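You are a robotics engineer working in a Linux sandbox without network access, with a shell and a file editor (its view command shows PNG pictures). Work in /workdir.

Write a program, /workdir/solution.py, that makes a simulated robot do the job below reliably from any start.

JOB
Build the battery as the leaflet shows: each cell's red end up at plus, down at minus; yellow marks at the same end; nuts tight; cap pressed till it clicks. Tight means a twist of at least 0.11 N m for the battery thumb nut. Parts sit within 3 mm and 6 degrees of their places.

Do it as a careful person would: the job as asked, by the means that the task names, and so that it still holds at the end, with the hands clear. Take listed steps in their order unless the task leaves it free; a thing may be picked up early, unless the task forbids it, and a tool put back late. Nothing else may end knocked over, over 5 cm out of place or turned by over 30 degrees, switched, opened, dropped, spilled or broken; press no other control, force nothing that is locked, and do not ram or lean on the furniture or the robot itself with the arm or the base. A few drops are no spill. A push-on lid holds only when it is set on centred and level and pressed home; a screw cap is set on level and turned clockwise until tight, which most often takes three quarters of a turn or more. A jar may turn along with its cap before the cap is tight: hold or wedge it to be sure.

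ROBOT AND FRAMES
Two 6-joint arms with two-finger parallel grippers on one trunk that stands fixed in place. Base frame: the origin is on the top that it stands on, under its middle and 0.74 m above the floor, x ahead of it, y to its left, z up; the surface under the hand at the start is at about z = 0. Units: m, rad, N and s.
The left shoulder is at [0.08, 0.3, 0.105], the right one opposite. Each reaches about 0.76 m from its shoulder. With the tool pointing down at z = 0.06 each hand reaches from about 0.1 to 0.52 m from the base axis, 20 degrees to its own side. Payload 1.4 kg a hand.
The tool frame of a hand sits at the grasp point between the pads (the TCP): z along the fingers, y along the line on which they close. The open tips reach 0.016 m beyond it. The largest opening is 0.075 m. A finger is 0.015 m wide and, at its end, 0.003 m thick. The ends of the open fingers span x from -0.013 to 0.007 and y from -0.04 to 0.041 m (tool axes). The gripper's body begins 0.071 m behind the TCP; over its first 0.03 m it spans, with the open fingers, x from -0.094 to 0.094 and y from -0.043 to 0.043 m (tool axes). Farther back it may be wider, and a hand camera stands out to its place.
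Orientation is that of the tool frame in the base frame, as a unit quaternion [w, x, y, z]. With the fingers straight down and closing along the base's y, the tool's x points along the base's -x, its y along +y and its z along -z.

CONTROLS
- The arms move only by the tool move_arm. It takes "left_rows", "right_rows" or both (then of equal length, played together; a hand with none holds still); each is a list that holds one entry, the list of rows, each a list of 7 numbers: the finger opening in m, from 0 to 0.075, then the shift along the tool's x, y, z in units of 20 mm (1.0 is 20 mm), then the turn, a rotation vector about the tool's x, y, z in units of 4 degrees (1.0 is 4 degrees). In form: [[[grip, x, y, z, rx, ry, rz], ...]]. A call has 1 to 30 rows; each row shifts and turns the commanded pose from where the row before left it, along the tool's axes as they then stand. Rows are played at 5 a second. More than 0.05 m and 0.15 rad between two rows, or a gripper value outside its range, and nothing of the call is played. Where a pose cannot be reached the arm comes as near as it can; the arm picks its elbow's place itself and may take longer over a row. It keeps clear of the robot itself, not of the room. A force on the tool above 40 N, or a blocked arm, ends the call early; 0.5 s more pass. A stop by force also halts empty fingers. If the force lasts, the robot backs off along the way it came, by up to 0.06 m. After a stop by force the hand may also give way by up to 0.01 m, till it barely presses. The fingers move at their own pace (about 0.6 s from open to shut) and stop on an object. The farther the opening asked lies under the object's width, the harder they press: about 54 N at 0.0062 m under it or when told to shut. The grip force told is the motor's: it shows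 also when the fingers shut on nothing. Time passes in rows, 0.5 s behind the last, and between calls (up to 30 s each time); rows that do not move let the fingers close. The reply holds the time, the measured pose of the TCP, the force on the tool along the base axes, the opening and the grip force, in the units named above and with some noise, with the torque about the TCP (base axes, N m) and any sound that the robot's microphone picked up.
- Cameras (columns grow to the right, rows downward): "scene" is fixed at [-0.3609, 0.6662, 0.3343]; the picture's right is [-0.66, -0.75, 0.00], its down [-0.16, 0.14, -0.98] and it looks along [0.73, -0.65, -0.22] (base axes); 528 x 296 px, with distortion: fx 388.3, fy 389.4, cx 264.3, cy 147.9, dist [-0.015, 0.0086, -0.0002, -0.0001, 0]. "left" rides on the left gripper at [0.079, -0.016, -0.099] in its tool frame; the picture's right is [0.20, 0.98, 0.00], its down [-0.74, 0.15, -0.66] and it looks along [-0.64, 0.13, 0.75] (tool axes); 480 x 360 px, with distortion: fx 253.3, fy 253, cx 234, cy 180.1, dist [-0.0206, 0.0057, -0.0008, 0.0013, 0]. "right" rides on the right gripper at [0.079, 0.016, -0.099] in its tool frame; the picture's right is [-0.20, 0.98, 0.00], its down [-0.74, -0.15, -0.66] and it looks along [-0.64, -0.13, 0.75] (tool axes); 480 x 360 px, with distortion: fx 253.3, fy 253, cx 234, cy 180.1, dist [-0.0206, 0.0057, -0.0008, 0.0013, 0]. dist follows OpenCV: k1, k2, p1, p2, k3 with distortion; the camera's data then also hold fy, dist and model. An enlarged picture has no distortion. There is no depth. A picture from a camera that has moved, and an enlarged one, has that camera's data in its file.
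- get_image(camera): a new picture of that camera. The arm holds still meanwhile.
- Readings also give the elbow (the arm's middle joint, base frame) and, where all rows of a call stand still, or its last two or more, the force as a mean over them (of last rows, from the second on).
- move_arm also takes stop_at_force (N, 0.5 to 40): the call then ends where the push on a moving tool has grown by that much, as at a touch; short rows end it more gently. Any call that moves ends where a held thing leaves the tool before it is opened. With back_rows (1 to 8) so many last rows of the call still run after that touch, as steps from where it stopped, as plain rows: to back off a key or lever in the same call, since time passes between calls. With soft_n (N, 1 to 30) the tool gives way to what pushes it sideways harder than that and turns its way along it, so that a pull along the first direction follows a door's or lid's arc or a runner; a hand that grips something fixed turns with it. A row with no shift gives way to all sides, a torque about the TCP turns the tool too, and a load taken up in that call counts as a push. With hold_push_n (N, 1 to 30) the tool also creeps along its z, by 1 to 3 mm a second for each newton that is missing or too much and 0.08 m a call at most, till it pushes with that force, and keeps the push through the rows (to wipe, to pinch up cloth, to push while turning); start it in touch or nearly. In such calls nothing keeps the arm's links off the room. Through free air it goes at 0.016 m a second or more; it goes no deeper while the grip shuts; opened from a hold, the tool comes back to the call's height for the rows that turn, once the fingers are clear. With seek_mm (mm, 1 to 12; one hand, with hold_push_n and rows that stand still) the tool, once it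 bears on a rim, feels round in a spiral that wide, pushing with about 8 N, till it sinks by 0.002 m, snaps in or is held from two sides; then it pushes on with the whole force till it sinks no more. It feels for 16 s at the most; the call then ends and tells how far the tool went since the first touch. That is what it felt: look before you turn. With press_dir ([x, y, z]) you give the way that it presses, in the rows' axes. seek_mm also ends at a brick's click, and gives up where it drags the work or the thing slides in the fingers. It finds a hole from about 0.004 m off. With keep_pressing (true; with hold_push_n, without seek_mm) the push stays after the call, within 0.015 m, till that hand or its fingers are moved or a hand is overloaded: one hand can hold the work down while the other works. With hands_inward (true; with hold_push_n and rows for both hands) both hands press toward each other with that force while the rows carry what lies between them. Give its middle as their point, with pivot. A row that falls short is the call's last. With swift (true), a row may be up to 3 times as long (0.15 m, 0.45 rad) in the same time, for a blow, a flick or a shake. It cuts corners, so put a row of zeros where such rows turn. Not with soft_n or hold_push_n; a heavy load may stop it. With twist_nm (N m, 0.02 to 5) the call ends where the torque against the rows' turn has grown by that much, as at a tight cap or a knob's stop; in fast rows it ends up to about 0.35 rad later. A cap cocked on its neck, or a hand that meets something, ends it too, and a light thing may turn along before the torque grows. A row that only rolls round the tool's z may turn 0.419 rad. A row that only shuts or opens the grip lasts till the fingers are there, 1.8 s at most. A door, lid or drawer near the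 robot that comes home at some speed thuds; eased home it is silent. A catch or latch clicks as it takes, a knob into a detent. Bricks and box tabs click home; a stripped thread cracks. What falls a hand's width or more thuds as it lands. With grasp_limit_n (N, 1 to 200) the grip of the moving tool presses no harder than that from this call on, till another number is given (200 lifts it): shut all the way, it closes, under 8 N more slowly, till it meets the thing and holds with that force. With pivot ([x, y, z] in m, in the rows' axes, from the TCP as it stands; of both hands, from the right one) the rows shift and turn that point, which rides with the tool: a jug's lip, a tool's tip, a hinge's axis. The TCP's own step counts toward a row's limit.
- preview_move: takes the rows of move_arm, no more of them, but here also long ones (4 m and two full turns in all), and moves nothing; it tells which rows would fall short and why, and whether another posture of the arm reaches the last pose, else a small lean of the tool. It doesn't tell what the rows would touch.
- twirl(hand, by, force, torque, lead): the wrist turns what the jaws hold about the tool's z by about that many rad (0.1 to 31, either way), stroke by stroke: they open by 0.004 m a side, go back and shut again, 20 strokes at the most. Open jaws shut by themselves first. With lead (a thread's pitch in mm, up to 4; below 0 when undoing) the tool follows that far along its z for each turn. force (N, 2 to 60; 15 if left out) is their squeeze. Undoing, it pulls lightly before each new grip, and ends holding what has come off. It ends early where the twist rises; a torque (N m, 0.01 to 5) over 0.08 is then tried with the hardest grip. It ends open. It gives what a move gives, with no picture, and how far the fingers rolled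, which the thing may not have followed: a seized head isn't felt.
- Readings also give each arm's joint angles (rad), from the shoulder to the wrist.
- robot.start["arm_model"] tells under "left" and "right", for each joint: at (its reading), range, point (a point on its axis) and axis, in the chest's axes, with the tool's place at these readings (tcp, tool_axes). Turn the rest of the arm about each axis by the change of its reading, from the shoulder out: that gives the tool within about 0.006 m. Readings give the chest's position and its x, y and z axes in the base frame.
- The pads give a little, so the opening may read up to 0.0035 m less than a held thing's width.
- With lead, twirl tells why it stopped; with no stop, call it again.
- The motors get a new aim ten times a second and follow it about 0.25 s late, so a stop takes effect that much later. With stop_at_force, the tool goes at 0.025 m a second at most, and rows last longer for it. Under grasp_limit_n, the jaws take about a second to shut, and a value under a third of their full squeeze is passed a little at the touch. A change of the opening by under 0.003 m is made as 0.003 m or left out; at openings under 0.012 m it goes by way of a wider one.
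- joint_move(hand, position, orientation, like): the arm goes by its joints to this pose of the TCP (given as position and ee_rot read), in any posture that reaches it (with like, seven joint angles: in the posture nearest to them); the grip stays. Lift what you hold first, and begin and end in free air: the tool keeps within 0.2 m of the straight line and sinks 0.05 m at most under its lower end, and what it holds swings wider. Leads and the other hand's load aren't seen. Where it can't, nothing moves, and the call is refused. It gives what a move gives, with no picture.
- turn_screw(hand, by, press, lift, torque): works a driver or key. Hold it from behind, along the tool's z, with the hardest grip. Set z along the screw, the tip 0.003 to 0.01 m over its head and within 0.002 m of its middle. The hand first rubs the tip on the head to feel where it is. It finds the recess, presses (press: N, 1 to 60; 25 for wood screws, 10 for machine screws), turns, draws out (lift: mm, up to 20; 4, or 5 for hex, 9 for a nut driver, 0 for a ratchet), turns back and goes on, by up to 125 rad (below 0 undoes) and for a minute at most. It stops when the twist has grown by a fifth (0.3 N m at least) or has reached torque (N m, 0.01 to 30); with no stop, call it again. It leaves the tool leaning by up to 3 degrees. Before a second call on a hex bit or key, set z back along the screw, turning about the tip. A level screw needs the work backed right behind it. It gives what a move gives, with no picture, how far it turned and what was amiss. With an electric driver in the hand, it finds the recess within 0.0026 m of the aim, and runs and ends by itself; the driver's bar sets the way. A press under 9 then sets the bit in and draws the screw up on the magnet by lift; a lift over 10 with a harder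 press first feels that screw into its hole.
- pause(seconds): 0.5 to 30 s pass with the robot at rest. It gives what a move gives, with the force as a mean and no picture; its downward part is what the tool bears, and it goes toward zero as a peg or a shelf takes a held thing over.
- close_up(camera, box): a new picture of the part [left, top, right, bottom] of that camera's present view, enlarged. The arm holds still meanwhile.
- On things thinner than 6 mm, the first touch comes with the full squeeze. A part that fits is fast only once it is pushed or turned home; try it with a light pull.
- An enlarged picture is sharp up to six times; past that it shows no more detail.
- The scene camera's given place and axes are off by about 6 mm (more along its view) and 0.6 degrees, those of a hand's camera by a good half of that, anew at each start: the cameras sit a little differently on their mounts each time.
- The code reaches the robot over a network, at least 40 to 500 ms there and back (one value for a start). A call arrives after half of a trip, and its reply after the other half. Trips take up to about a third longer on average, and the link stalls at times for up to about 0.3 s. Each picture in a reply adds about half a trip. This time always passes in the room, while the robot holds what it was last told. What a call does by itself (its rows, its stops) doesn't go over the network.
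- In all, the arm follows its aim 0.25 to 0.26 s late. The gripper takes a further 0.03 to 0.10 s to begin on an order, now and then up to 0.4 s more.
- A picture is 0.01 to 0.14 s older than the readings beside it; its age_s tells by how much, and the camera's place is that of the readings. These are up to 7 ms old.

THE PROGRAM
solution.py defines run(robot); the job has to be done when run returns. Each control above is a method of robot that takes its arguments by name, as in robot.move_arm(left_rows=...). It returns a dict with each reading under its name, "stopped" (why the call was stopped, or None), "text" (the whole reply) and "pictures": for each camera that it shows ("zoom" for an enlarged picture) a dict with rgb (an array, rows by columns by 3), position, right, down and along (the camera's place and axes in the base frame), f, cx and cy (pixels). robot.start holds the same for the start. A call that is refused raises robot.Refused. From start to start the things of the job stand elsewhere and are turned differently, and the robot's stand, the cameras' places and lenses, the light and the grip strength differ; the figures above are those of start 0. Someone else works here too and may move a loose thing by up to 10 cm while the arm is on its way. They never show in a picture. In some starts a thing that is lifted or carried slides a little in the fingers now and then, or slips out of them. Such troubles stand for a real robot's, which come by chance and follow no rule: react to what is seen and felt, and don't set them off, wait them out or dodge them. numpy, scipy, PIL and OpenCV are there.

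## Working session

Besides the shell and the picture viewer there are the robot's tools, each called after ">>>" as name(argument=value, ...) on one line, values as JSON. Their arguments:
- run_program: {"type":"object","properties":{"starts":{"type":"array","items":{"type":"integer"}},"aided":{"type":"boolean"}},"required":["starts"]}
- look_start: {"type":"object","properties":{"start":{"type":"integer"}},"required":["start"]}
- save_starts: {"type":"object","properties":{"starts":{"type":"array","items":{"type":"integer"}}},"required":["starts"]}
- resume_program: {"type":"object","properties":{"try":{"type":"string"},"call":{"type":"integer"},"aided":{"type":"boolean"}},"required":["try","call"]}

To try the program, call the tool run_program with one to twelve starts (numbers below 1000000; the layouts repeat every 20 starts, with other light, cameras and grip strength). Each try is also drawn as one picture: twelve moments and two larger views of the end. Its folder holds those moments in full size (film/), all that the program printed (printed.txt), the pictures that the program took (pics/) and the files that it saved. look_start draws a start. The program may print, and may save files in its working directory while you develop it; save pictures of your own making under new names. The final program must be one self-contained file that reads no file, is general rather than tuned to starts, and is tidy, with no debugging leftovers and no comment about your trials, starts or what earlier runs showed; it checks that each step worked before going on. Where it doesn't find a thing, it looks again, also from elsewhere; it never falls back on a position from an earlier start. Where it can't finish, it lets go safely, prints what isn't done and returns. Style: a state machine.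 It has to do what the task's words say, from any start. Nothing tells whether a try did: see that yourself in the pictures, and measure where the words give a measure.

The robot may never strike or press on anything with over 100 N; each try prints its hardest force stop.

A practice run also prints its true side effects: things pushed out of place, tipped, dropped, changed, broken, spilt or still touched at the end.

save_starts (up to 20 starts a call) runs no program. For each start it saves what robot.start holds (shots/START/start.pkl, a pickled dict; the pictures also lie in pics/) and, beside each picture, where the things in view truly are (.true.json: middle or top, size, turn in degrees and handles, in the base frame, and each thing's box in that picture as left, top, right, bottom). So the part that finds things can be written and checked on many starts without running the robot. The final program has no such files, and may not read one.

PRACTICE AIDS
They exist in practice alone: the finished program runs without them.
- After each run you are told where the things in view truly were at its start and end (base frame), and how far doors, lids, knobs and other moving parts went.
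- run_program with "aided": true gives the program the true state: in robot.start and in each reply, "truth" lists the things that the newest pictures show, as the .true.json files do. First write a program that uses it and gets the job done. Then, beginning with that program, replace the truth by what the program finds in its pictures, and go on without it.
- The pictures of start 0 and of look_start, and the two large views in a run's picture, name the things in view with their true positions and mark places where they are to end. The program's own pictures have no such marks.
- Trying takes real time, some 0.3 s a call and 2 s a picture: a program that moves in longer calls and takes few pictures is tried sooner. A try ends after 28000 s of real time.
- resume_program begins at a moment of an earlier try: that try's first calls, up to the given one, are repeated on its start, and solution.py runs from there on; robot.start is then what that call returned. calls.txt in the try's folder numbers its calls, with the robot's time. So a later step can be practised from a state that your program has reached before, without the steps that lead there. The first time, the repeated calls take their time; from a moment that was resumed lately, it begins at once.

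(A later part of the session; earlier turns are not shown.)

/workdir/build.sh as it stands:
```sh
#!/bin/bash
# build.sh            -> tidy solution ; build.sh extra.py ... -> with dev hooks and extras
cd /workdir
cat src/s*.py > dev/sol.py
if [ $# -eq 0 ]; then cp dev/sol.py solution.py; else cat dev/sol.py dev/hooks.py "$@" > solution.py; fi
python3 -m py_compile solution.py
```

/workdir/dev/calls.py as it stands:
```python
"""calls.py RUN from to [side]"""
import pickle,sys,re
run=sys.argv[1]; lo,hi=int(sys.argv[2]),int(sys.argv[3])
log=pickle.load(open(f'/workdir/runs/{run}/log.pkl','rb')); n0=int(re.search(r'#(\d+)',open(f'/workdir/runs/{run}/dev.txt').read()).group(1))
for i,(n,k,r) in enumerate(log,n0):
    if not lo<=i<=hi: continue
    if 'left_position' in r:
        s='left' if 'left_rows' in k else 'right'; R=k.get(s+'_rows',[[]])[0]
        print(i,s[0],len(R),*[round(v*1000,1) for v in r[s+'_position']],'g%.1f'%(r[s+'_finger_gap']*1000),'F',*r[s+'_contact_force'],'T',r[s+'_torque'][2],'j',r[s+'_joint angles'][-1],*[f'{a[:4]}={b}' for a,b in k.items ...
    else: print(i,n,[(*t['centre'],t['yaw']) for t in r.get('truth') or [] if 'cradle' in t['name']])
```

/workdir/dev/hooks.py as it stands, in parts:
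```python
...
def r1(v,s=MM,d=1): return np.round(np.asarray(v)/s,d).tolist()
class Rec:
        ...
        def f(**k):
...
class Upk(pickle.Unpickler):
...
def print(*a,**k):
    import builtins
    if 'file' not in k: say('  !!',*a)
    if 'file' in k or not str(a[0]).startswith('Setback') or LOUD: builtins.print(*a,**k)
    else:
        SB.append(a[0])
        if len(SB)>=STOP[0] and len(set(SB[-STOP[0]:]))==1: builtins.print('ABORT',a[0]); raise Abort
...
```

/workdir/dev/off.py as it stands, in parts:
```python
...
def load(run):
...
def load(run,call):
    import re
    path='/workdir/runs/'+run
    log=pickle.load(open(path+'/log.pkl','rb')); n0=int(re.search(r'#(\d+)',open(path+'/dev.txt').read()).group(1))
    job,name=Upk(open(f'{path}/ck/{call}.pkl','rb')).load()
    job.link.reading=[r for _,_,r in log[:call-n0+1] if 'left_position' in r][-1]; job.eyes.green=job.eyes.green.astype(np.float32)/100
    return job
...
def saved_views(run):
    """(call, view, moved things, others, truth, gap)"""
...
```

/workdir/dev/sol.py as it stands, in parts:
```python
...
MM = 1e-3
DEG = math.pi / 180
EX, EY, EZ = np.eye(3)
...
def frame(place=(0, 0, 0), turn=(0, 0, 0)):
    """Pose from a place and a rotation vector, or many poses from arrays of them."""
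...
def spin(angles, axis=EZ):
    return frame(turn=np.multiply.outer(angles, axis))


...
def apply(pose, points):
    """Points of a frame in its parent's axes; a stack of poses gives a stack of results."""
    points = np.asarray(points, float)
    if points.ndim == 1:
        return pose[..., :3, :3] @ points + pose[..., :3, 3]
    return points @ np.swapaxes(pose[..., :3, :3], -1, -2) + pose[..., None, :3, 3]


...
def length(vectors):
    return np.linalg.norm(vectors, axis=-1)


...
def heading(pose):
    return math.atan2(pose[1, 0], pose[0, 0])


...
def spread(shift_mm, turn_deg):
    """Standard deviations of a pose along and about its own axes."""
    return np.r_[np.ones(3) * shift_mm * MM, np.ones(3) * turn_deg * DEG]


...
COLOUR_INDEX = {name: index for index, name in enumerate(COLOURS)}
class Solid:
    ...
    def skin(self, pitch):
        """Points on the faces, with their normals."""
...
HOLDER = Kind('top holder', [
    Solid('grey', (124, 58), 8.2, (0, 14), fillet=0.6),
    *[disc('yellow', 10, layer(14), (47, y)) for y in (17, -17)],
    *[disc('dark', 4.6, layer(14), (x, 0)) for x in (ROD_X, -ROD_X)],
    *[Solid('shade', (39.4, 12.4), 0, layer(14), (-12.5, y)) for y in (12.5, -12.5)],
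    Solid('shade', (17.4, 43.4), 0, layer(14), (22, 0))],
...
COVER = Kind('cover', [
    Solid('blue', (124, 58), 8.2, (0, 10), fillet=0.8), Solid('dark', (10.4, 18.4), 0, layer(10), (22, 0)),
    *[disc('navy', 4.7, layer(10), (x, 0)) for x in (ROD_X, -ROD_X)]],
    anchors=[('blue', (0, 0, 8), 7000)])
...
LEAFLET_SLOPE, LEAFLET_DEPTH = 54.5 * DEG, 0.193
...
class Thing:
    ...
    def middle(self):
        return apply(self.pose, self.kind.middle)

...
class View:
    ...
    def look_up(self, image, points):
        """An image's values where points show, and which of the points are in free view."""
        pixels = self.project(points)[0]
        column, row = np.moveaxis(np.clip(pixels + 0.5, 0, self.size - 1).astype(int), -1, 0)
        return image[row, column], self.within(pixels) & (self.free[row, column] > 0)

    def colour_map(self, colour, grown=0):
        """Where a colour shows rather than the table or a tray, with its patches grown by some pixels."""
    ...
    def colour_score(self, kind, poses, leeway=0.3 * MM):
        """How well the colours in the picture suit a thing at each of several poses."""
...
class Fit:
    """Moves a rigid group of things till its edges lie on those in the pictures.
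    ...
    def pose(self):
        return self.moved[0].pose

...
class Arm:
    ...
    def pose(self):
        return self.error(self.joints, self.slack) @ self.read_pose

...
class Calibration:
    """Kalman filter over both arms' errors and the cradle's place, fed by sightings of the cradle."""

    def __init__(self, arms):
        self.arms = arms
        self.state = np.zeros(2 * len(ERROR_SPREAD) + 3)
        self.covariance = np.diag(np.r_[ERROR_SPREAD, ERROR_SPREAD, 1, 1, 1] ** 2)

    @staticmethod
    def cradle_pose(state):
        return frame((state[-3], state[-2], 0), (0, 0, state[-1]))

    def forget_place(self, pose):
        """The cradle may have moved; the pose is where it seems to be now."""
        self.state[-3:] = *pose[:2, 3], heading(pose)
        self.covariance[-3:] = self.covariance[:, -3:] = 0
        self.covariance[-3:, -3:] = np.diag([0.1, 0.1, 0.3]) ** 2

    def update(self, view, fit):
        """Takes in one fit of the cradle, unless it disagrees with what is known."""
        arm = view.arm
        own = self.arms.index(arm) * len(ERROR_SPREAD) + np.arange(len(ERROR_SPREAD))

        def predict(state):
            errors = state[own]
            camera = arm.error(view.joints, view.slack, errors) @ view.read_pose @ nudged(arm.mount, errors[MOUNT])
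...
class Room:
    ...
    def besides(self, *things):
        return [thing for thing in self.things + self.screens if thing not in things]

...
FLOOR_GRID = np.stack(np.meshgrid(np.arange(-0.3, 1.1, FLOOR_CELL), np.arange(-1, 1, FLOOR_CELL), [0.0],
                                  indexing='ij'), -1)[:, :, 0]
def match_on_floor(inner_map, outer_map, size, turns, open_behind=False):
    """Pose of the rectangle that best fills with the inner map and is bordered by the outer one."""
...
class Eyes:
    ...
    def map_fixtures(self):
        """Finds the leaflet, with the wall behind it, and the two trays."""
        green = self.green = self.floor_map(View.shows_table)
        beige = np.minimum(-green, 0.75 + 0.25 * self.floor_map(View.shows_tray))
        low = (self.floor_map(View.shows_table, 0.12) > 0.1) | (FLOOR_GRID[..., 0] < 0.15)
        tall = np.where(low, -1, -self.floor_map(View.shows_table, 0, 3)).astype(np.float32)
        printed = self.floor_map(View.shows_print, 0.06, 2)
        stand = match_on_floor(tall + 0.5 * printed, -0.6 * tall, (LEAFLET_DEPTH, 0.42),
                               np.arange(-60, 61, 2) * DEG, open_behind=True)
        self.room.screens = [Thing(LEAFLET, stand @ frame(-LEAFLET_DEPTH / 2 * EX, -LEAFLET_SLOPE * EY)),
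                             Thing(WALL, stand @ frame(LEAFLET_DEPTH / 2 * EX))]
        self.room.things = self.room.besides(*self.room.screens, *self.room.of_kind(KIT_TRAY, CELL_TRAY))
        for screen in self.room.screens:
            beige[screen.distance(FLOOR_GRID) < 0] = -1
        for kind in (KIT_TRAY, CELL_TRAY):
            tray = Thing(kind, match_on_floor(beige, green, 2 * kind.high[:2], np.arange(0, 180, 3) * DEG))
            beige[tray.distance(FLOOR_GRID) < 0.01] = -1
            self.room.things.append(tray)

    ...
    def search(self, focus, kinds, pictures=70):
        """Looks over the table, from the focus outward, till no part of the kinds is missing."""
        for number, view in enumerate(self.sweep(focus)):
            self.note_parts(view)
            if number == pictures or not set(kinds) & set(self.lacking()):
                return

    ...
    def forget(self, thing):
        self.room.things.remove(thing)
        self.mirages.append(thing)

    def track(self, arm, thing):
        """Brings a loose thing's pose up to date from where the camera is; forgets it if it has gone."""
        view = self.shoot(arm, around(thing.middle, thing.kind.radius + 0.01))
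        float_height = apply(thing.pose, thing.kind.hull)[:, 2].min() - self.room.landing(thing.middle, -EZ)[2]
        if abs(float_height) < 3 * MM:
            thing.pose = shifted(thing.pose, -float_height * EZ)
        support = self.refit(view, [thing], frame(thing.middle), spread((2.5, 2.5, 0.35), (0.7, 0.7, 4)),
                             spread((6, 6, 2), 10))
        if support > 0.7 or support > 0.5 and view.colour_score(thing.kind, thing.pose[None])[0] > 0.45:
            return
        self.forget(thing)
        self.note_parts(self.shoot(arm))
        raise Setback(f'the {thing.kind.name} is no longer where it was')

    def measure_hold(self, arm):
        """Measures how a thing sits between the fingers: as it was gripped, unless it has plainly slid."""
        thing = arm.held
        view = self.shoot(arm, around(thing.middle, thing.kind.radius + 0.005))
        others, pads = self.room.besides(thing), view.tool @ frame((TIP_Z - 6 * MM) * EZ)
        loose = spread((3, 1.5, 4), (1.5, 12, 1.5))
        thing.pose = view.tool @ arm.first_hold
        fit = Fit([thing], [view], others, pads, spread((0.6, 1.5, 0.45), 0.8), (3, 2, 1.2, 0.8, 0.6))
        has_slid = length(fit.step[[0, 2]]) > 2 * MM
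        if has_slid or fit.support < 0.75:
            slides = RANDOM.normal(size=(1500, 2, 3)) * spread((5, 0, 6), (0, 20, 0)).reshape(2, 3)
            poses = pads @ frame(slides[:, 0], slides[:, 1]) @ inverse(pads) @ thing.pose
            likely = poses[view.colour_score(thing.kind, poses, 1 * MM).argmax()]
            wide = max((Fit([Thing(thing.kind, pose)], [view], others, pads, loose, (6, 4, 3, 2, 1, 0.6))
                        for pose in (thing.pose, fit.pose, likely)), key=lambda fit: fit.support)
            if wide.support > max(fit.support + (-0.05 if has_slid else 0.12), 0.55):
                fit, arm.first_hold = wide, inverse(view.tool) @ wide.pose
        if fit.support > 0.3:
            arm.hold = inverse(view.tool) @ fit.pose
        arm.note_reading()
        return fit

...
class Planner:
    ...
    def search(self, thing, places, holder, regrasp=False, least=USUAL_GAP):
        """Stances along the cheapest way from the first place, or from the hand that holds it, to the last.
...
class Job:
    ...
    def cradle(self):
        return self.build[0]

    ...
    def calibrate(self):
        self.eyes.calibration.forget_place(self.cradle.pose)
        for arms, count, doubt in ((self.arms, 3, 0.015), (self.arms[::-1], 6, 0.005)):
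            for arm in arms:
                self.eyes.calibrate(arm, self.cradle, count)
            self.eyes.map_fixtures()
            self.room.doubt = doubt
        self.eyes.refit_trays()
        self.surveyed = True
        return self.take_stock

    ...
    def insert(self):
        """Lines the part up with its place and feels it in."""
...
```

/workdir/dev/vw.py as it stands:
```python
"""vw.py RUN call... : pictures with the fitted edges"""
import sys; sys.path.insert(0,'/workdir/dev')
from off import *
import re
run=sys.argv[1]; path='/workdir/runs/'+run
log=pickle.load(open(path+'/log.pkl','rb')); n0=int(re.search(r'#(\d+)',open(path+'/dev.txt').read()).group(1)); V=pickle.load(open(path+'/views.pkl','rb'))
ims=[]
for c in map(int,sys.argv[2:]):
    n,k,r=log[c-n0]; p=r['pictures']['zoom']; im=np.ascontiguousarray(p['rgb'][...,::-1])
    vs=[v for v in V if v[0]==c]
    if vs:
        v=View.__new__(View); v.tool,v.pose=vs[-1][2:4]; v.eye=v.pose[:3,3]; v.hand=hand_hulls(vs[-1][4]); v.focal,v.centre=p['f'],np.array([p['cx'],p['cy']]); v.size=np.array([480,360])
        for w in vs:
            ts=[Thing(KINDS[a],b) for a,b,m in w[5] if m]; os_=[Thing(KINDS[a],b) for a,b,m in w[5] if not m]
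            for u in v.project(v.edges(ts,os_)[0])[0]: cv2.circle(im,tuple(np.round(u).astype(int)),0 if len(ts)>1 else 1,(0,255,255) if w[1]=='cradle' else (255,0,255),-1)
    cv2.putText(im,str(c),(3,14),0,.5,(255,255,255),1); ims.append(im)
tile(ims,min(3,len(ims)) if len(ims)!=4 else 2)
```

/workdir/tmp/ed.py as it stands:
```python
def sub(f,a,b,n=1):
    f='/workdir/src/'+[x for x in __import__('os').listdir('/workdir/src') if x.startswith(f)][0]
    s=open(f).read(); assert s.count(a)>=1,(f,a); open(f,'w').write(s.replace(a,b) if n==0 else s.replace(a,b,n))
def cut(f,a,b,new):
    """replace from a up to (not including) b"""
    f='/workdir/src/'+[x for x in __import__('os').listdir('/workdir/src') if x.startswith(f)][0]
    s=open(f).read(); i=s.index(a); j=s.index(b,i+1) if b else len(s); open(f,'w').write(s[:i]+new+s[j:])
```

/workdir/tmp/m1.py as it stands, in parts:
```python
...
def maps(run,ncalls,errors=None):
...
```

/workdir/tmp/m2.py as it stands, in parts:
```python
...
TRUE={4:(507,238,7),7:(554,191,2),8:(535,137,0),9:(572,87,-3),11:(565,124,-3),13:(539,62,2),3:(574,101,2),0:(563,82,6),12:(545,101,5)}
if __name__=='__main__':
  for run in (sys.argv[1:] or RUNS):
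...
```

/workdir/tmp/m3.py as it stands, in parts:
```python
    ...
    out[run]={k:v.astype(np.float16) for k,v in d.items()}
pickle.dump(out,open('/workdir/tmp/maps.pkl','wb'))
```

View /workdir/tmp/a.png

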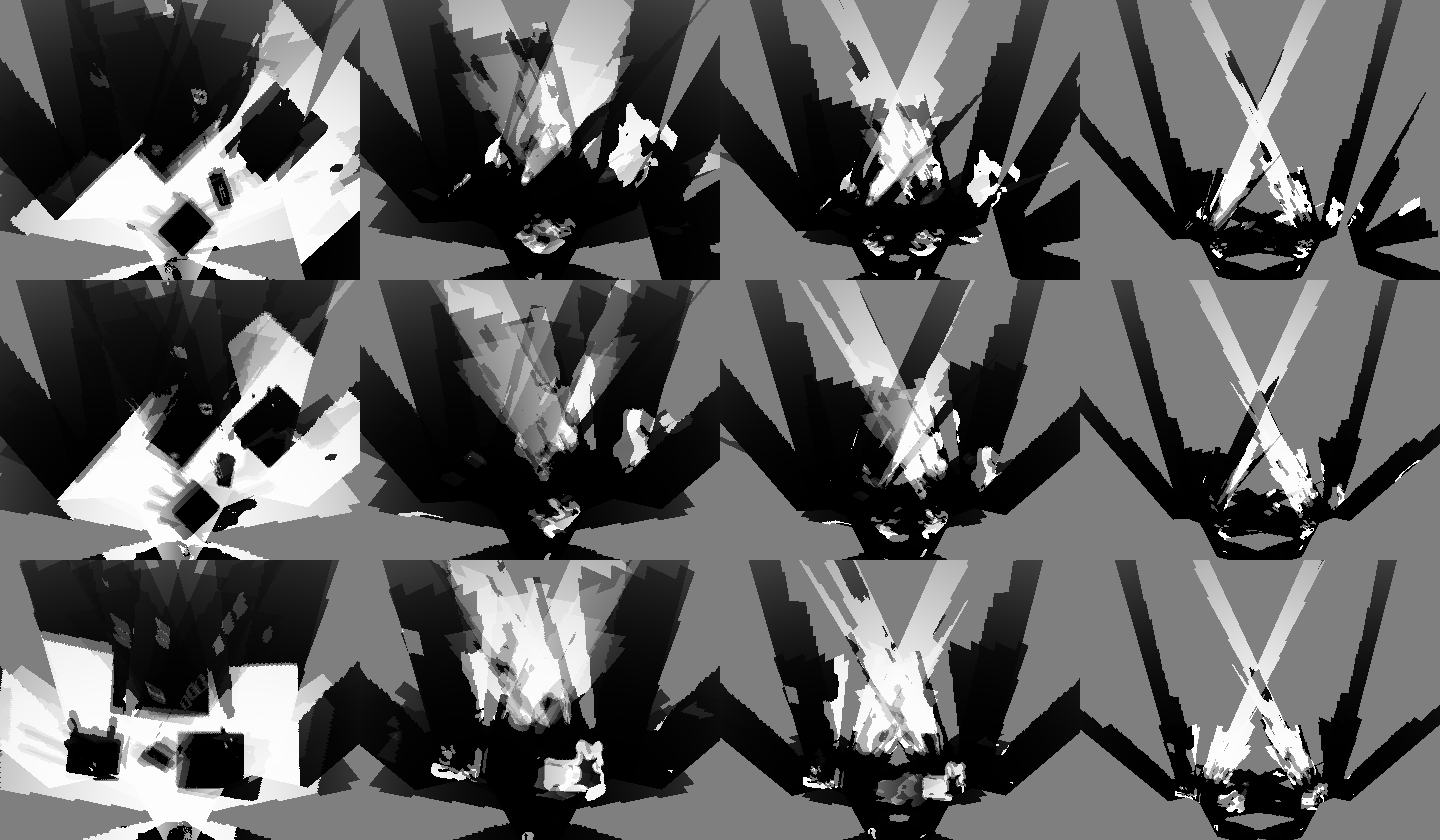

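```bash
cd /workdir; cat > tmp/m5.py <<'E'
import sys; sys.path.insert(0,'/workdir/tmp')
from m2 import *
M=pickle.load(open('/workdir/tmp/maps.pkl','rb')); TRUE.update({18:(590,-20,45),16:(550,-85,45)})
def run_all(f):
    E=[]
    for run,d in M.items():
        n=int(run.split('start')[1])%20; d={k:v.astype(np.float32) for k,v in d.items()}
        s=f(d); est=np.r_[s[:2,3]/MM,heading(s)/DEG].round()
        E.append('%d:%s'%(n,(est-TRUE[n] if n in TRUE else est).astype(int).tolist()))
    print(' '.join(sorted(E,key=lambda s:int(s.split(':')[0]))).replace(', ',','),flush=True)
def base(d,p=0,r0=.5,k=.6):
    low=(d['g12']>.1)|(FLOOR_GRID[...,0]<.15); tall=np.where(low,-1,-d['g3']).astype(np.float32)
    w=np.minimum(r0/np.maximum(length(FLOOR_GRID),1e-3),1).astype(np.float32)**p
    return match_on_floor((tall+.5*d[.06]),-k*tall*w,(LEAFLET_DEPTH,.42),np.arange(-60,61,3)*DEG,open_behind=True)
def both(d,p,r0,k):
    low=(d['g12']>.1)|(FLOOR_GRID[...,0]<.15); tall=np.where(low,-1,-d['g3']).astype(np.float32)
    w=np.minimum(r0/np.maximum(length(FLOOR_GRID),1e-3),1).astype(np.float32)**p
    return match_on_floor((tall+.5*d[.06])*w**.3,-k*tall*w,(LEAFLET_DEPTH,.42),np.arange(-60,61,3)*DEG,open_behind=True)
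if __name__=='__main__':
    run_all(base); run_all(lambda d:base(d,3,.5,1)); run_all(lambda d:both(d,3,.5,1)); run_all(lambda d:both(d,2,.4,1.2))
E
python3 tmp/m5.py
```

```text
0:[25,10,3] 0:[29,10,3] 1:[608,180,6] 2:[556,216,6] 3:[10,-49,-5] 3:[6,-49,-5] 3:[14,-45,-8] 4:[21,14,2] 5:[572,160,-6] 5:[568,160,-9] 6:[564,132,0] 6:[572,140,0] 7:[50,1,-2] 7:[50,9,-2] 8:[9,23,0] 9:[28,5,0] 9:[20,1,0] 10:[580,108,-3] 11:[7,32,3] 12:[11,-21,-2] 13:[41,-6,-2] 14:[536,24,-3] 15:[556,100,6] 16:[22,17,9] 16:[22,13,9] 16:[22,17,9] 17:[588,208,0] 18:[54,-72,3] 19:[584,180,0] 19:[576,184,3]
0:[21,6,3] 0:[25,6,0] 1:[588,172,12] 2:[560,160,6] 3:[2,-49,-2] 3:[2,-49,-2] 3:[10,-45,-8] 4:[17,10,2] 5:[572,156,-9] 5:[568,160,-9] 6:[564,128,0] 6:[572,132,0] 7:[50,-3,-2] 7:[46,1,-2] 8:[9,-9,0] 9:[24,5,0] 9:[16,-3,0] 10:[580,108,-3] 11:[7,28,3] 12:[3,-21,-5] 13:[21,-10,-8] 14:[532,28,-3] 15:[552,100,3] 16:[22,17,9] 16:[22,17,9] 16:[22,17,9] 17:[580,200,-3] 18:[-10,-12,0] 19:[584,180,0] 19:[576,184,3]
0:[21,6,3] 0:[25,6,0] 1:[584,172,12] 2:[560,160,6] 3:[2,-49,-2] 3:[2,-49,-2] 3:[2,-45,-5] 4:[17,10,2] 5:[572,156,-9] 5:[568,160,-9] 6:[564,128,0] 6:[568,128,0] 7:[46,-83,-2] 7:[46,-79,-2] 8:[9,-17,0] 9:[20,5,0] 9:[16,-3,0] 10:[568,72,-6] 11:[7,28,3] 12:[-1,-21,-5] 13:[21,-10,-8] 14:[532,28,-3] 15:[552,100,3] 16:[14,9,6] 16:[14,9,6] 16:[22,13,9] 17:[580,200,-3] 18:[-14,-8,0] 19:[580,180,0] 19:[576,184,3]
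0:[21,10,3] 0:[25,10,3] 1:[588,172,12] 2:[560,160,6] 3:[2,-45,-8] 3:[2,-49,-5] 3:[6,-45,-8] 4:[17,10,2] 5:[572,156,-9] 5:[568,160,-9] 6:[564,128,0] 6:[568,132,0] 7:[46,1,-5] 7:[46,5,-2] 8:[9,-9,0] 9:[24,5,0] 9:[16,1,0] 10:[572,108,-6] 11:[7,28,3] 12:[-1,-21,-5] 13:[21,-10,-8] 14:[532,28,-3] 15:[552,100,3] 16:[14,9,6] 16:[14,9,6] 16:[14,9,6] 17:[580,200,-3] 18:[-14,-8,0] 19:[580,180,0] 19:[576,184,3]
```

```bash
cd /workdir; python3 - <<'E'
import sys; sys.path.insert(0,'tmp')
from ed import *
sub('s5','''        stand = match_on_floor(tall + 0.5 * printed, -0.6 * tall, (LEAFLET_DEPTH, 0.42),
''','''        unshaded = (0.5 / np.maximum(length(FLOOR_GRID), 0.5)).astype(np.float32) ** 3
        stand = match_on_floor(tall + 0.5 * printed, -tall * unshaded, (LEAFLET_DEPTH, 0.42),
''')
E
./build.sh /dev/null; cat > tmp/m6.py <<'E'
import sys; sys.path.insert(0,'/workdir/tmp')
from m1 import *
import re
TRUE={4:(507,238,7),7:(554,191,2),8:(535,137,0),9:(572,87,-3),11:(565,124,-3),13:(539,62,2),3:(574,101,2),0:(563,82,6),12:(545,101,5)}
def est(room): s=room.screens[1].pose@frame(-LEAFLET_DEPTH/2*EX); return np.r_[s[:2,3]/MM,heading(s)/DEG].round()
e,_=maps('062_start118',15); e.map_fixtures(); print(est(e.room))
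for run in sys.argv[1:]:
    c=int(re.search(r'take_stock #(\d+)',open(f'/workdir/runs/{run}/dev.txt').read()).group(1)); job,_=Upk(open(f'/workdir/runs/{run}/ck/{c}.pkl','rb')).load()
    e,_=maps(run,c)
    for a,b in zip(e.arms,job.arms): a.errors=b.errors
    e.map_fixtures(); print(run,'old',est(job.room),'new',est(e.room),TRUE.get(int(run.split('start')[1])%20),'cradle',r1(job.cradle.middle,d=0),flush=True)
E
python3 tmp/m6.py 048_start22 048_start27 062_start103 062_start111 047_start16 047_start1 062_start112
```

```text
[576. -28.  46.]
048_start22 old [568. 248.   2.] new [568. 244.   2.] None cradle [285.0, 208.0, 48.0]
048_start27 old [556. 208.   4.] new [556. 200.   4.] (554, 191, 2) cradle [297.0, 108.0, 48.0]
062_start103 old [576. 100.   2.] new [576. 100.   2.] (574, 101, 2) cradle [300.0, 108.0, 48.0]
062_start111 old [572. 132.  -2.] new [572. 132.  -2.] (565, 124, -3) cradle [275.0, 124.0, 48.0]
047_start16 old [524. -24.  52.] new [524. -24.  52.] None cradle [327.0, -180.0, 48.0]
047_start1 old [524. 136.   0.] new [524. 136.   0.] None cradle [307.0, 86.0, 48.0]
062_start112 old [548. 108.   6.] new [548. 108.   6.] (545, 101, 5) cradle [332.0, 104.0, 48.0]
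```

```bash
cd /workdir; for s in 100 106 109 112; do echo "== $s"; grep -m1 "   stock" runs/062_start$s/dev.txt | cut -c1-520; grep -B4 -A5 '!! Setback' runs/062_start$s/dev.txt | sed -E 's/stock cradle.*(.{150})$/stock ...\1/' | cut -c1-200; done
```

```text
== 100
   stock cradle(309,119,48)0.80 tray(297,-128,5)0.00 tray(271,363,10)0.00 holder(265,-78,11)0.75 cover(355,-77,8)0.84 block(315,-176,16)0.89 nut(373,-176,10)0.96 cell(311,368,40)0.82 cell(251,362,39)0.86 cell(270,327,40)0.83 cell(275,445,40)0.87 cell(211,437,40)0.82 cap(208,-62,12)0.78 bar(175,-18,5)0.77 nut(373,-223,10)0.97 cell(363,244,35)0.74 bar(115,-118,4)0.94 lacking []
choose_part #826 t1264 r1531 thumb nut 1
take #826 t1264 r1531 
   plan thumb nut r0(37,-18) r0(22,5) l0(22,5) l0(33,7)
   #830 refit nut 0.00 n61 [0.0, 0.0, 0.0] [0.0, 0.0, 0.0] wide
  !! Setback: the thumb nut is no longer where it was.
recover #831 t1278 r1543 
choose_part #832 t1282 r1545 thumb nut 1
   stock ...ell(309,91,38)0.82 cap(208,-62,12)0.78 bar(314,135,81)0.77 nut(373,-223,10)0.97 cell(320,124,38)0.74 bar(292,124,81)0.94 nut(334,-88,9)0.84 lacking []
take #840 t1289 r1552 
   plan thumb nut l0(33,-9) l0(33,7)
--
   #1462 refit cradle 0.91 n220 [0.0, 0.2, -2.8] [0.1, 0.3, -0.8] 
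    creep 1.15 STOP
choose_part #1467 t2450 r2776 dust cap
take #1467 t2450 r2776 
  !! Setback: no way was found to bring the dust cap to its place.
recover #1467 t2450 r2796 
choose_part #1467 t2450 r2796 dust cap
   stock ...cell(286,105,36)0.82 bar(319,136,79)0.77 nut(317,177,94)0.97 cell(316,124,36)0.74 bar(295,142,79)0.94 nut(292,76,94)0.84 cap(209,-63,9)1.00 lacking []
take #1470 t2472 r2803 
   plan dust cap l1(21,-6) l0(30,11)
== 106
   stock cradle(254,163,48)0.71 tray(298,-82,5)0.00 tray(284,403,10)0.00 holder(265,-30,12)0.65 cover(355,-29,9)0.80 bar(272,-165,9)0.80 cap(334,-155,10)1.00 nut(393,-117,10)0.92 nut(396,-176,10)0.98 cell(236,464,39)0.90 cell(262,396,39)0.81 cell(322,339,39)0.79 cell(322,397,39)0.73 cell(330,480,39)0.69 cell(262,337,39)0.86 block(200,17,16)0.81 bar(130,-89,6)0.77 lacking []
choose_part #794 t1212 r1491 cover
take #794 t1212 r1491 
   plan cover l0(35,-3) l0(25,16)
   #797 refit cover 0.00 n188 [5.1, 6.1, 0.2] [1.4, -2.6, -7.7] wide
  !! Setback: the cover is no longer where it was.
recover #799 t1218 r1496 
choose_part #800 t1222 r1497 cover
   stock ...9,152,39)0.79 cell(237,141,39)0.73 cell(281,164,39)0.69 cell(247,174,39)0.86 block(272,174,88)0.81 bar(236,169,82)0.77 cover(272,-60,7)0.75 lacking []
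take #802 t1222 r1498 
   plan cover l1(27,-6) l0(25,16)
== 109
   stock cradle(332,60,48)0.83 tray(286,-187,5)0.00 tray(290,296,10)0.00 cell(266,297,39)0.77 cell(296,218,39)0.59 cell(237,215,39)0.66 cover(342,-135,9)0.83 block(305,-234,16)0.80 bar(374,-239,9)0.92 cap(378,-292,10)1.00 nut(288,-282,10)0.97 cell(230,325,39)0.69 holder(252,-137,12)0.90 cell(328,297,39)0.77 bar(122,-194,5)0.97 nut(187,-127,9)0.87 lacking ['cell']
   sink left -0.8 F 1.0
take #644 t1114 r1329 
   plan cell l45(18,4) l45(18,10) l0(18,10) l0(31,7)
   #648 refit cell 0.00 n134 [-10.7, 5.2, 7.5] [-4.6, -13.4, -2.4] wide
  !! Setback: the cell is no longer where it was.
recover #649 t1125 r1336 
choose_part #650 t1129 r1338 cell 3
   stock ...0)0.97 cell(230,325,39)0.69 holder(252,-137,12)0.90 cell(328,297,39)0.77 bar(122,-194,5)0.97 nut(187,-127,9)0.87 cell(313,102,40)0.56 lacking ['cell']
take #822 t1458 r1517 
   plan cell l45(33,30) l45(22,-3) r30(22,-3) r60(12,7) l0(12,7) l0(31,7)
== 112
   stock cradle(332,104,48)0.79 tray(306,-127,5)0.00 tray(288,352,10)0.00 holder(277,-78,13)0.69 cover(368,-76,11)0.82 block(306,-179,15)0.86 bar(317,-228,10)0.96 nut(343,-162,11)0.88 cell(232,418,39)0.88 cell(271,294,39)0.83 cell(266,351,39)0.81 cell(331,299,39)0.73 cell(321,413,39)0.82 cell(304,370,39)0.72 cap(269,-241,10)0.87 nut(433,-148,7)0.93 bar(222,-296,1)0.90 lacking []
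   #655 refit cradle 0.82 n612 [1.7, 0.5, 0.2] [0.1, -0.4, 0.0] 
   #656 refit bar 0.81 n52 [0.4, 0.2, -0.0] [-1.4, -0.8, -0.3] 
choose_part #656 t1064 r1356 link bar 2
take #656 t1064 r1356 
  !! Setback: no way was found to bring the link bar to its place.
recover #656 t1064 r1358 
choose_part #656 t1064 r1358 link bar 2
   stock ...ll(357,94,39)0.81 cell(332,92,39)0.73 cell(307,91,39)0.82 cell(355,119,39)0.72 cap(269,-241,10)0.87 nut(433,-148,7)0.93 bar(225,-297,4)0.69 lacking []
take #660 t1072 r1362 
   plan link bar r1(22,-30) r0(18,7) l0(18,7) l0(34,12)
```

```bash
cd /workdir; python3 - <<'E'
import sys; sys.path.insert(0,'tmp')
from ed import *
sub('s8','''        for arms, count, doubt in ((self.arms, 3, 0.015), (self.arms[::-1], 6, 0.005)):
''','''        by_nearness = sorted(self.arms, key=lambda arm: length(arm.foot - self.cradle.middle))
        for arms, count, doubt in ((by_nearness, 3, 0.015), (by_nearness[::-1], 6, 0.005)):
''')
sub('s5','''        if support > 0.7 or support > 0.5 and view.colour_score(thing.kind, thing.pose[None])[0] > 0.45:
            return
''','''        if support > 0.7 or support > 0.5 and view.colour_score(thing.kind, thing.pose[None])[0] > 0.45:
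            if thing.kind in (HOLDER, COVER):
                max((Fit([Thing(thing.kind, thing.pose @ spin(turn))], [view], self.room.besides(thing),
                         frame(thing.middle), spread(0.5, 0.5), (1, 0.6)) for turn in (0, math.pi)),
                    key=lambda fit: fit.support)
            return
''')
E
cat > tmp/f1.py <<'E'
import sys; sys.path.insert(0,'/workdir/dev')
from off import *
for run in sys.argv[1:]:
    s=run+': '
    for n,v,moved,others,truth,gap in saved_views(run):
        if len(moved)==1 and moved[0].kind in (HOLDER,COVER) and moved[0].middle[2]<.02:
            t=moved[0]; sup=[Fit([Thing(t.kind,t.pose@spin(a))],[v],others,frame(t.middle),spread(.5,.5),(1,.6)).support for a in (0,math.pi)]
            col=v.colour_score(t.kind,np.array([t.pose,t.pose@spin(math.pi)]))
            s+='%s#%d %.2f/%.2f c%.2f/%.2f | '%(t.kind.name[-6:],n,*sup,*col)
    print(s,flush=True)
E
sed -i 's/^    for w in V:\n//' dev/off.py; python3 tmp/f1.py 062_start103 062_start100 062_start106 062_start109 062_start111 062_start112 047_start16; grep -n "#6[0-4][0-9]" runs/062_start109/dev.txt | cut -c1-150 | tail -12; grep -B12 "take #644" runs/062_start109/dev.txt | grep plan;  python3 dev/calls.py 062_start109 625 650 | cut -c1-150
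```

```text
062_start103: holder#504 0.93/0.50 c0.99/0.83 | cover#777 0.83/0.93 c0.74/0.92 | cover#804 0.83/0.82 c0.75/0.77 | cover#919 0.83/0.82 c0.76/0.77 | 
062_start100: holder#538 0.95/0.51 c0.99/0.83 | cover#753 0.92/0.83 c0.94/0.73 | cover#782 0.85/0.83 c0.78/0.75 | 
062_start106: holder#597 0.94/0.48 c0.97/0.82 | cover#797 0.00/0.00 c0.00/0.00 | cover#805 0.88/0.80 c0.89/0.75 | 
062_start109: holder#1094 0.97/0.48 c0.95/0.80 | holder#1122 0.99/0.49 c0.98/0.83 | cover#1393 0.92/0.82 c0.92/0.74 | cover#1421 0.77/0.78 c0.77/0.75 | 
062_start111: holder#536 0.98/0.50 c0.92/0.77 | holder#565 0.99/0.47 c0.99/0.84 | cover#842 0.92/0.83 c0.95/0.74 | cover#872 0.81/0.82 c0.74/0.73 | 
062_start112: holder#506 0.98/0.49 c0.97/0.82 | holder#536 0.98/0.51 c0.99/0.84 | cover#808 0.94/0.83 c0.90/0.73 | cover#838 0.82/0.82 c0.77/0.76 | 
047_start16: holder#509 0.96/0.51 c0.99/0.82 | holder#532 0.93/0.50 c0.96/0.80 | cover#782 0.89/0.83 c0.87/0.77 | cover#808 0.82/0.82 c0.77/0.75 | 
52:check #610 t1052 r1277 
53:   #611 refit cradle 0.84 n767 [-0.2, -0.4, 0.7] [-0.0, -0.0, -0.1] wide
54:   #612 refit cell 1.00 n65 [-0.1, -0.3, -0.3] [-0.5, -0.4, -0.0] 
55:choose_part #612 t1052 r1278 cell 3
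56:take #612 t1052 r1278 
58:   #616 refit cell 0.96 n105 [-0.4, 1.2, -0.9] [0.2, 0.0, -0.0] 
59:   #630 hold cell 0.97 n121 [-0.6, 2.1, -0.4] [0.2, 1.2, -0.3] 
60:carry #630 t1088 r1306 
62:   #633 hold cell 0.93 n123 [-0.6, 2.1, -0.3] [0.1, 1.0, -0.2] 
64:take #644 t1114 r1329 
66:   #648 refit cell 0.00 n134 [-10.7, 5.2, 7.5] [-4.6, -13.4, -2.4] wide
68:recover #649 t1125 r1336 
   plan cell r60(24,22) r30(18,4) l45(18,4) l45(18,10) l0(18,10) l0(31,7)
   plan cell r29(18,4) l45(18,4) l45(18,10) l0(18,10) l0(31,7)
625 close_up [(0.309, 0.093, 0.048, 133.0)]
626 r 3 237.3 212.1 89.1 g20.1 F -0.4 -0.8 -2.0 T 0.01 j -0.082 
627 close_up [(0.309, 0.093, 0.048, 133.0)]
628 r 4 236.2 212.9 113.1 g20.1 F 3.0 5.6 -2.7 T 0.08 j -0.082 
629 r 3 238.0 212.1 112.7 g20.1 F 0.3 1.2 -1.3 T -0.01 j -0.082 
630 close_up [(0.309, 0.093, 0.048, 133.0)]
631 r 26 252.0 26.2 53.1 g20.1 F -2.1 -1.8 -0.4 T 0.03 j 1.019 
632 r 3 252.0 26.3 53.1 g20.1 F -1.8 -3.1 -1.2 T -0.02 j 1.019 
633 close_up [(0.309, 0.093, 0.048, 133.0)]
634 r 3 253.0 25.8 32.2 g20.1 F 0.0 -0.6 1.3 T -0.01 j 1.016 
635 r 1 250.4 22.8 29.6 g20.1 F -4.8 -3.1 0.2 T 0.02 j 1.014 
636 r 1 251.3 22.9 25.6 g20.1 F -0.2 0.7 0.3 T -0.01 j 1.016 
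637 r 2 251.6 23.3 21.8 g20.1 F 0.5 -0.2 -0.1 T 0.0 j 1.016 
638 r 2 250.8 23.6 18.9 g20.1 F 4.5 3.7 0.4 T 0.05 j 1.018 
639 r 2 251.2 23.2 18.5 g20.1 F -0.5 0.2 1.0 T 0.02 j 1.016 
640 r 2 251.4 23.8 18.1 g24.2 F -5.2 -3.3 0.9 T -0.01 j 1.016 
641 r 3 251.1 24.0 18.2 g23.9 F 0.4 0.6 1.4 T 0.03 j 1.016 
642 r 2 251.4 24.8 18.6 g32.9 F -0.7 -0.2 1.5 T -0.01 j 1.016 
643 r 3 251.4 24.8 18.6 g32.9 F 0.5 -0.2 1.1 T 0.03 j 1.016 
644 r 3 262.9 19.1 41.5 g32.9 F -2.6 -1.5 -2.1 T -0.07 j 0.986 
645 l 2 211.9 297.3 220.1 g32.9 F 0.0 -1.2 0.0 T -0.01 j 0.014 
646 r 14 213.7 -298.7 218.3 g32.9 F 1.1 0.6 1.7 T -0.04 j -0.002 
647 l 14 161.6 41.3 48.6 g32.9 F 0.1 1.4 0.7 T -0.04 j 1.009 
648 close_up [(0.309, 0.093, 0.048, 133.0)]
649 close_up [(0.309, 0.093, 0.048, 133.0)]
650 l 15 159.5 44.0 132.2 g32.9 F 1.6 1.4 -3.1 T -0.1 j 1.019 
```

```bash
cd /workdir; python3 - <<'E'
import sys; sys.path.insert(0,'tmp')
from ed import *
cut('s5','''            if thing.kind in (HOLDER, COVER):
                max((Fit''','''            return
        self.forget(thing)''','''            if thing.kind is COVER:
                self.find_window(view, thing)
''')
sub('s5','''    def measure_hold(self, arm):''','''    @staticmethod
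    def find_window(view, cover):
        """Turns the cover's pose end for end if its window, which is not blue, shows at the other end."""
        poses = cover.pose @ spin(np.array([0, math.pi]))
        blue, seen = view.look_up(view.colour_map(COLOUR_INDEX['blue']), apply(poses, COVER.solids[1].skin(MM)[0]))
        here, there = ((blue > 0.1) * seen).sum(1) / np.maximum(seen.sum(1), 1)
        if seen.mean(1).min() > 0.5 and there < here - 0.2:
            cover.pose = poses[1]

    def measure_hold(self, arm):''')
E
./build.sh /dev/null; cat > tmp/f1.py <<'E'
import sys; sys.path.insert(0,'/workdir/dev')
from off import *
for run in sys.argv[1:]:
    s=run+': '
    for n,view,moved,others,truth,gap in saved_views(run):
        if len(moved)==1 and moved[0].kind in (COVER,):
            cover=moved[0]; poses = cover.pose @ spin(np.array([0, math.pi]))
            blue, seen = view.look_up(view.colour_map(COLOUR_INDEX['blue']), apply(poses, COVER.solids[1].skin(MM)[0]))
            a=((blue > 0.1) * seen).sum(1) / np.maximum(seen.sum(1), 1)
            s+='#%d %.2f/%.2f s%.1f | '%(n,*a,seen.mean(1).min())
    print(s,flush=True)
E
python3 tmp/f1.py 062_start103 062_start100 062_start106 062_start109 062_start111 062_start112 047_start16 047_start1 048_start22 048_start24; python3 dev/vw.py 062_start109 616 633 648; python3 - <<'E'
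import pickle
log=pickle.load(open('/workdir/runs/062_start109/log.pkl','rb')); last=None
for i in range(600,830):
    T=log[i][2].get('truth')
    if log[i][0]=='close_up' and T:
        c=[(tuple(round(x*1000) for x in t['centre']),round(t['tilt'])) for t in T if t['name']=='round cell']
        c=[x for x in c if x not in (last or [])]
        if c: print(i,c)
        last=(last or [])+c
E
```

```text
062_start103: #777 0.82/0.24 s1.0 | #787 0.85/0.29 s1.0 | #790 0.88/0.29 s1.0 | #804 0.92/0.20 s1.0 | #813 0.89/0.29 s1.0 | #816 0.86/0.31 s1.0 | #849 0.86/0.33 s1.0 | #877 0.86/0.29 s1.0 | #906 0.84/0.19 s1.0 | #919 0.84/0.19 s1.0 | #929 0.84/0.19 s1.0 | #932 0.87/0.29 s1.0 | #962 0.87/0.29 s1.0 | 
062_start100: #753 0.28/0.83 s1.0 | #765 0.33/0.84 s1.0 | #768 0.29/0.87 s1.0 | #782 0.32/0.90 s1.0 | #793 0.26/0.87 s1.0 | #796 0.24/0.90 s1.0 | #826 0.05/0.93 s1.0 | #1518 0.00/0.94 s1.0 | 
062_start106: #797 0.00/0.00 s1.0 | #805 0.31/0.85 s1.0 | #817 0.23/0.84 s1.0 | #820 0.25/0.86 s1.0 | #843 0.04/0.83 s1.0 | #1683 0.00/0.85 s1.0 | 
062_start109: #1393 0.25/0.81 s1.0 | #1402 0.32/0.83 s1.0 | #1405 0.29/0.86 s1.0 | #1421 0.22/0.83 s1.0 | #1431 0.29/0.84 s1.0 | #1434 0.27/0.83 s1.0 | #1460 0.03/0.83 s1.0 | #2229 0.00/0.81 s1.0 | 
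062_start111: #842 0.29/0.82 s1.0 | #852 0.38/0.83 s1.0 | #855 0.24/0.81 s1.0 | #872 0.18/0.86 s1.0 | #881 0.21/0.84 s1.0 | #884 0.28/0.82 s1.0 | #912 0.03/0.84 s1.0 | #1674 0.00/0.87 s1.0 | 
062_start112: #808 0.23/0.87 s1.0 | #819 0.29/0.87 s1.0 | #822 0.26/0.88 s1.0 | #838 0.19/0.88 s1.0 | #847 0.22/0.86 s1.0 | #850 0.19/0.89 s1.0 | #874 0.04/0.88 s1.0 | #1915 0.00/0.87 s0.9 | 
047_start16: #782 0.42/0.84 s1.0 | #791 0.33/0.85 s1.0 | #794 0.28/0.83 s1.0 | #808 0.20/0.86 s1.0 | #816 0.24/0.83 s1.0 | #819 0.28/0.87 s1.0 | #840 0.02/0.86 s1.0 | #1618 0.00/0.86 s1.0 | 
047_start1: #744 0.29/0.83 s1.0 | #752 0.40/0.83 s1.0 | #755 0.29/0.83 s1.0 | #770 0.19/0.84 s1.0 | #779 0.28/0.86 s1.0 | #782 0.16/0.89 s1.0 | #813 0.01/0.89 s1.0 | #1574 0.00/0.88 s1.0 | 
048_start22: #859 0.31/0.87 s1.0 | #868 0.24/0.84 s1.0 | #872 0.29/0.88 s1.0 | #885 0.18/0.87 s1.0 | #892 0.15/0.83 s1.0 | #896 0.32/0.89 s1.0 | #921 0.04/0.90 s1.0 | #1853 0.00/0.88 s1.0 | 
048_start24: #757 0.26/0.85 s1.0 | #766 0.32/0.84 s1.0 | #769 0.21/0.84 s1.0 | #785 0.39/0.89 s1.0 | #793 0.47/0.89 s1.0 | #796 0.17/0.85 s1.0 | #831 0.03/0.82 s1.0 | #1612 0.00/0.83 s1.0 | 
600 [((235, 323, 39), 0), ((319, 101, 69), 179), ((272, 295, 39), 0), ((332, 295, 39), 0), ((242, 214, 39), 0), ((300, 84, 39), 0)]
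611 [((319, 101, 39), 180)]
625 [((240, 214, 39), 0)]
627 [((238, 212, 45), 1)]
630 [((239, 213, 69), 0)]
633 [((224, 34, 45), 89)]
648 [((170, 50, 11), 90)]
```

View /workdir/tmp/a.png

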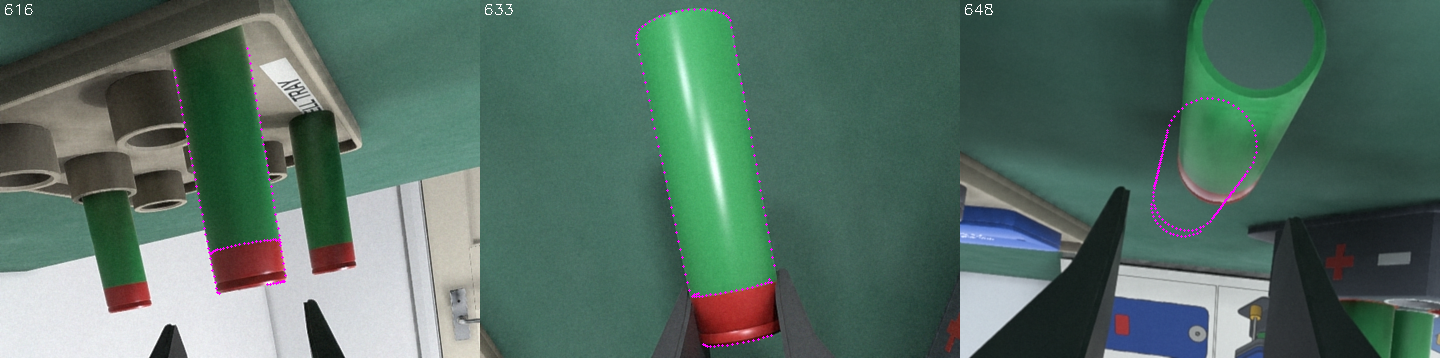

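```bash
cd /workdir; ls; wc -l src/*; cat build.sh; ls runs | tail -20
```

```text
__pycache__
build.sh
dev
pics
runs
shots
solution.py
src
start0
tmp
   114 src/s1_geom.py
   287 src/s2_shapes.py
   322 src/s3_vision.py
   353 src/s4_arm.py
   512 src/s5_room.py
   245 src/s6_plan.py
   183 src/s7_hands.py
   429 src/s8_job.py
  2445 total
#!/bin/bash
# build.sh            -> tidy solution ; build.sh extra.py ... -> with dev hooks and extras
cd /workdir
cat src/s*.py > dev/sol.py
if [ $# -eq 0 ]; then cp dev/sol.py solution.py; else cat dev/sol.py dev/hooks.py "$@" > solution.py; fi
python3 -m py_compile solution.py
054_start28
055_start65
056_start1
057_start1
058_start1
059_start65
060_start23
061_start28
062_start100
062_start103
062_start106
062_start109
062_start111
062_start112
062_start113
062_start114
062_start115
062_start117
062_start118
062_start119
```

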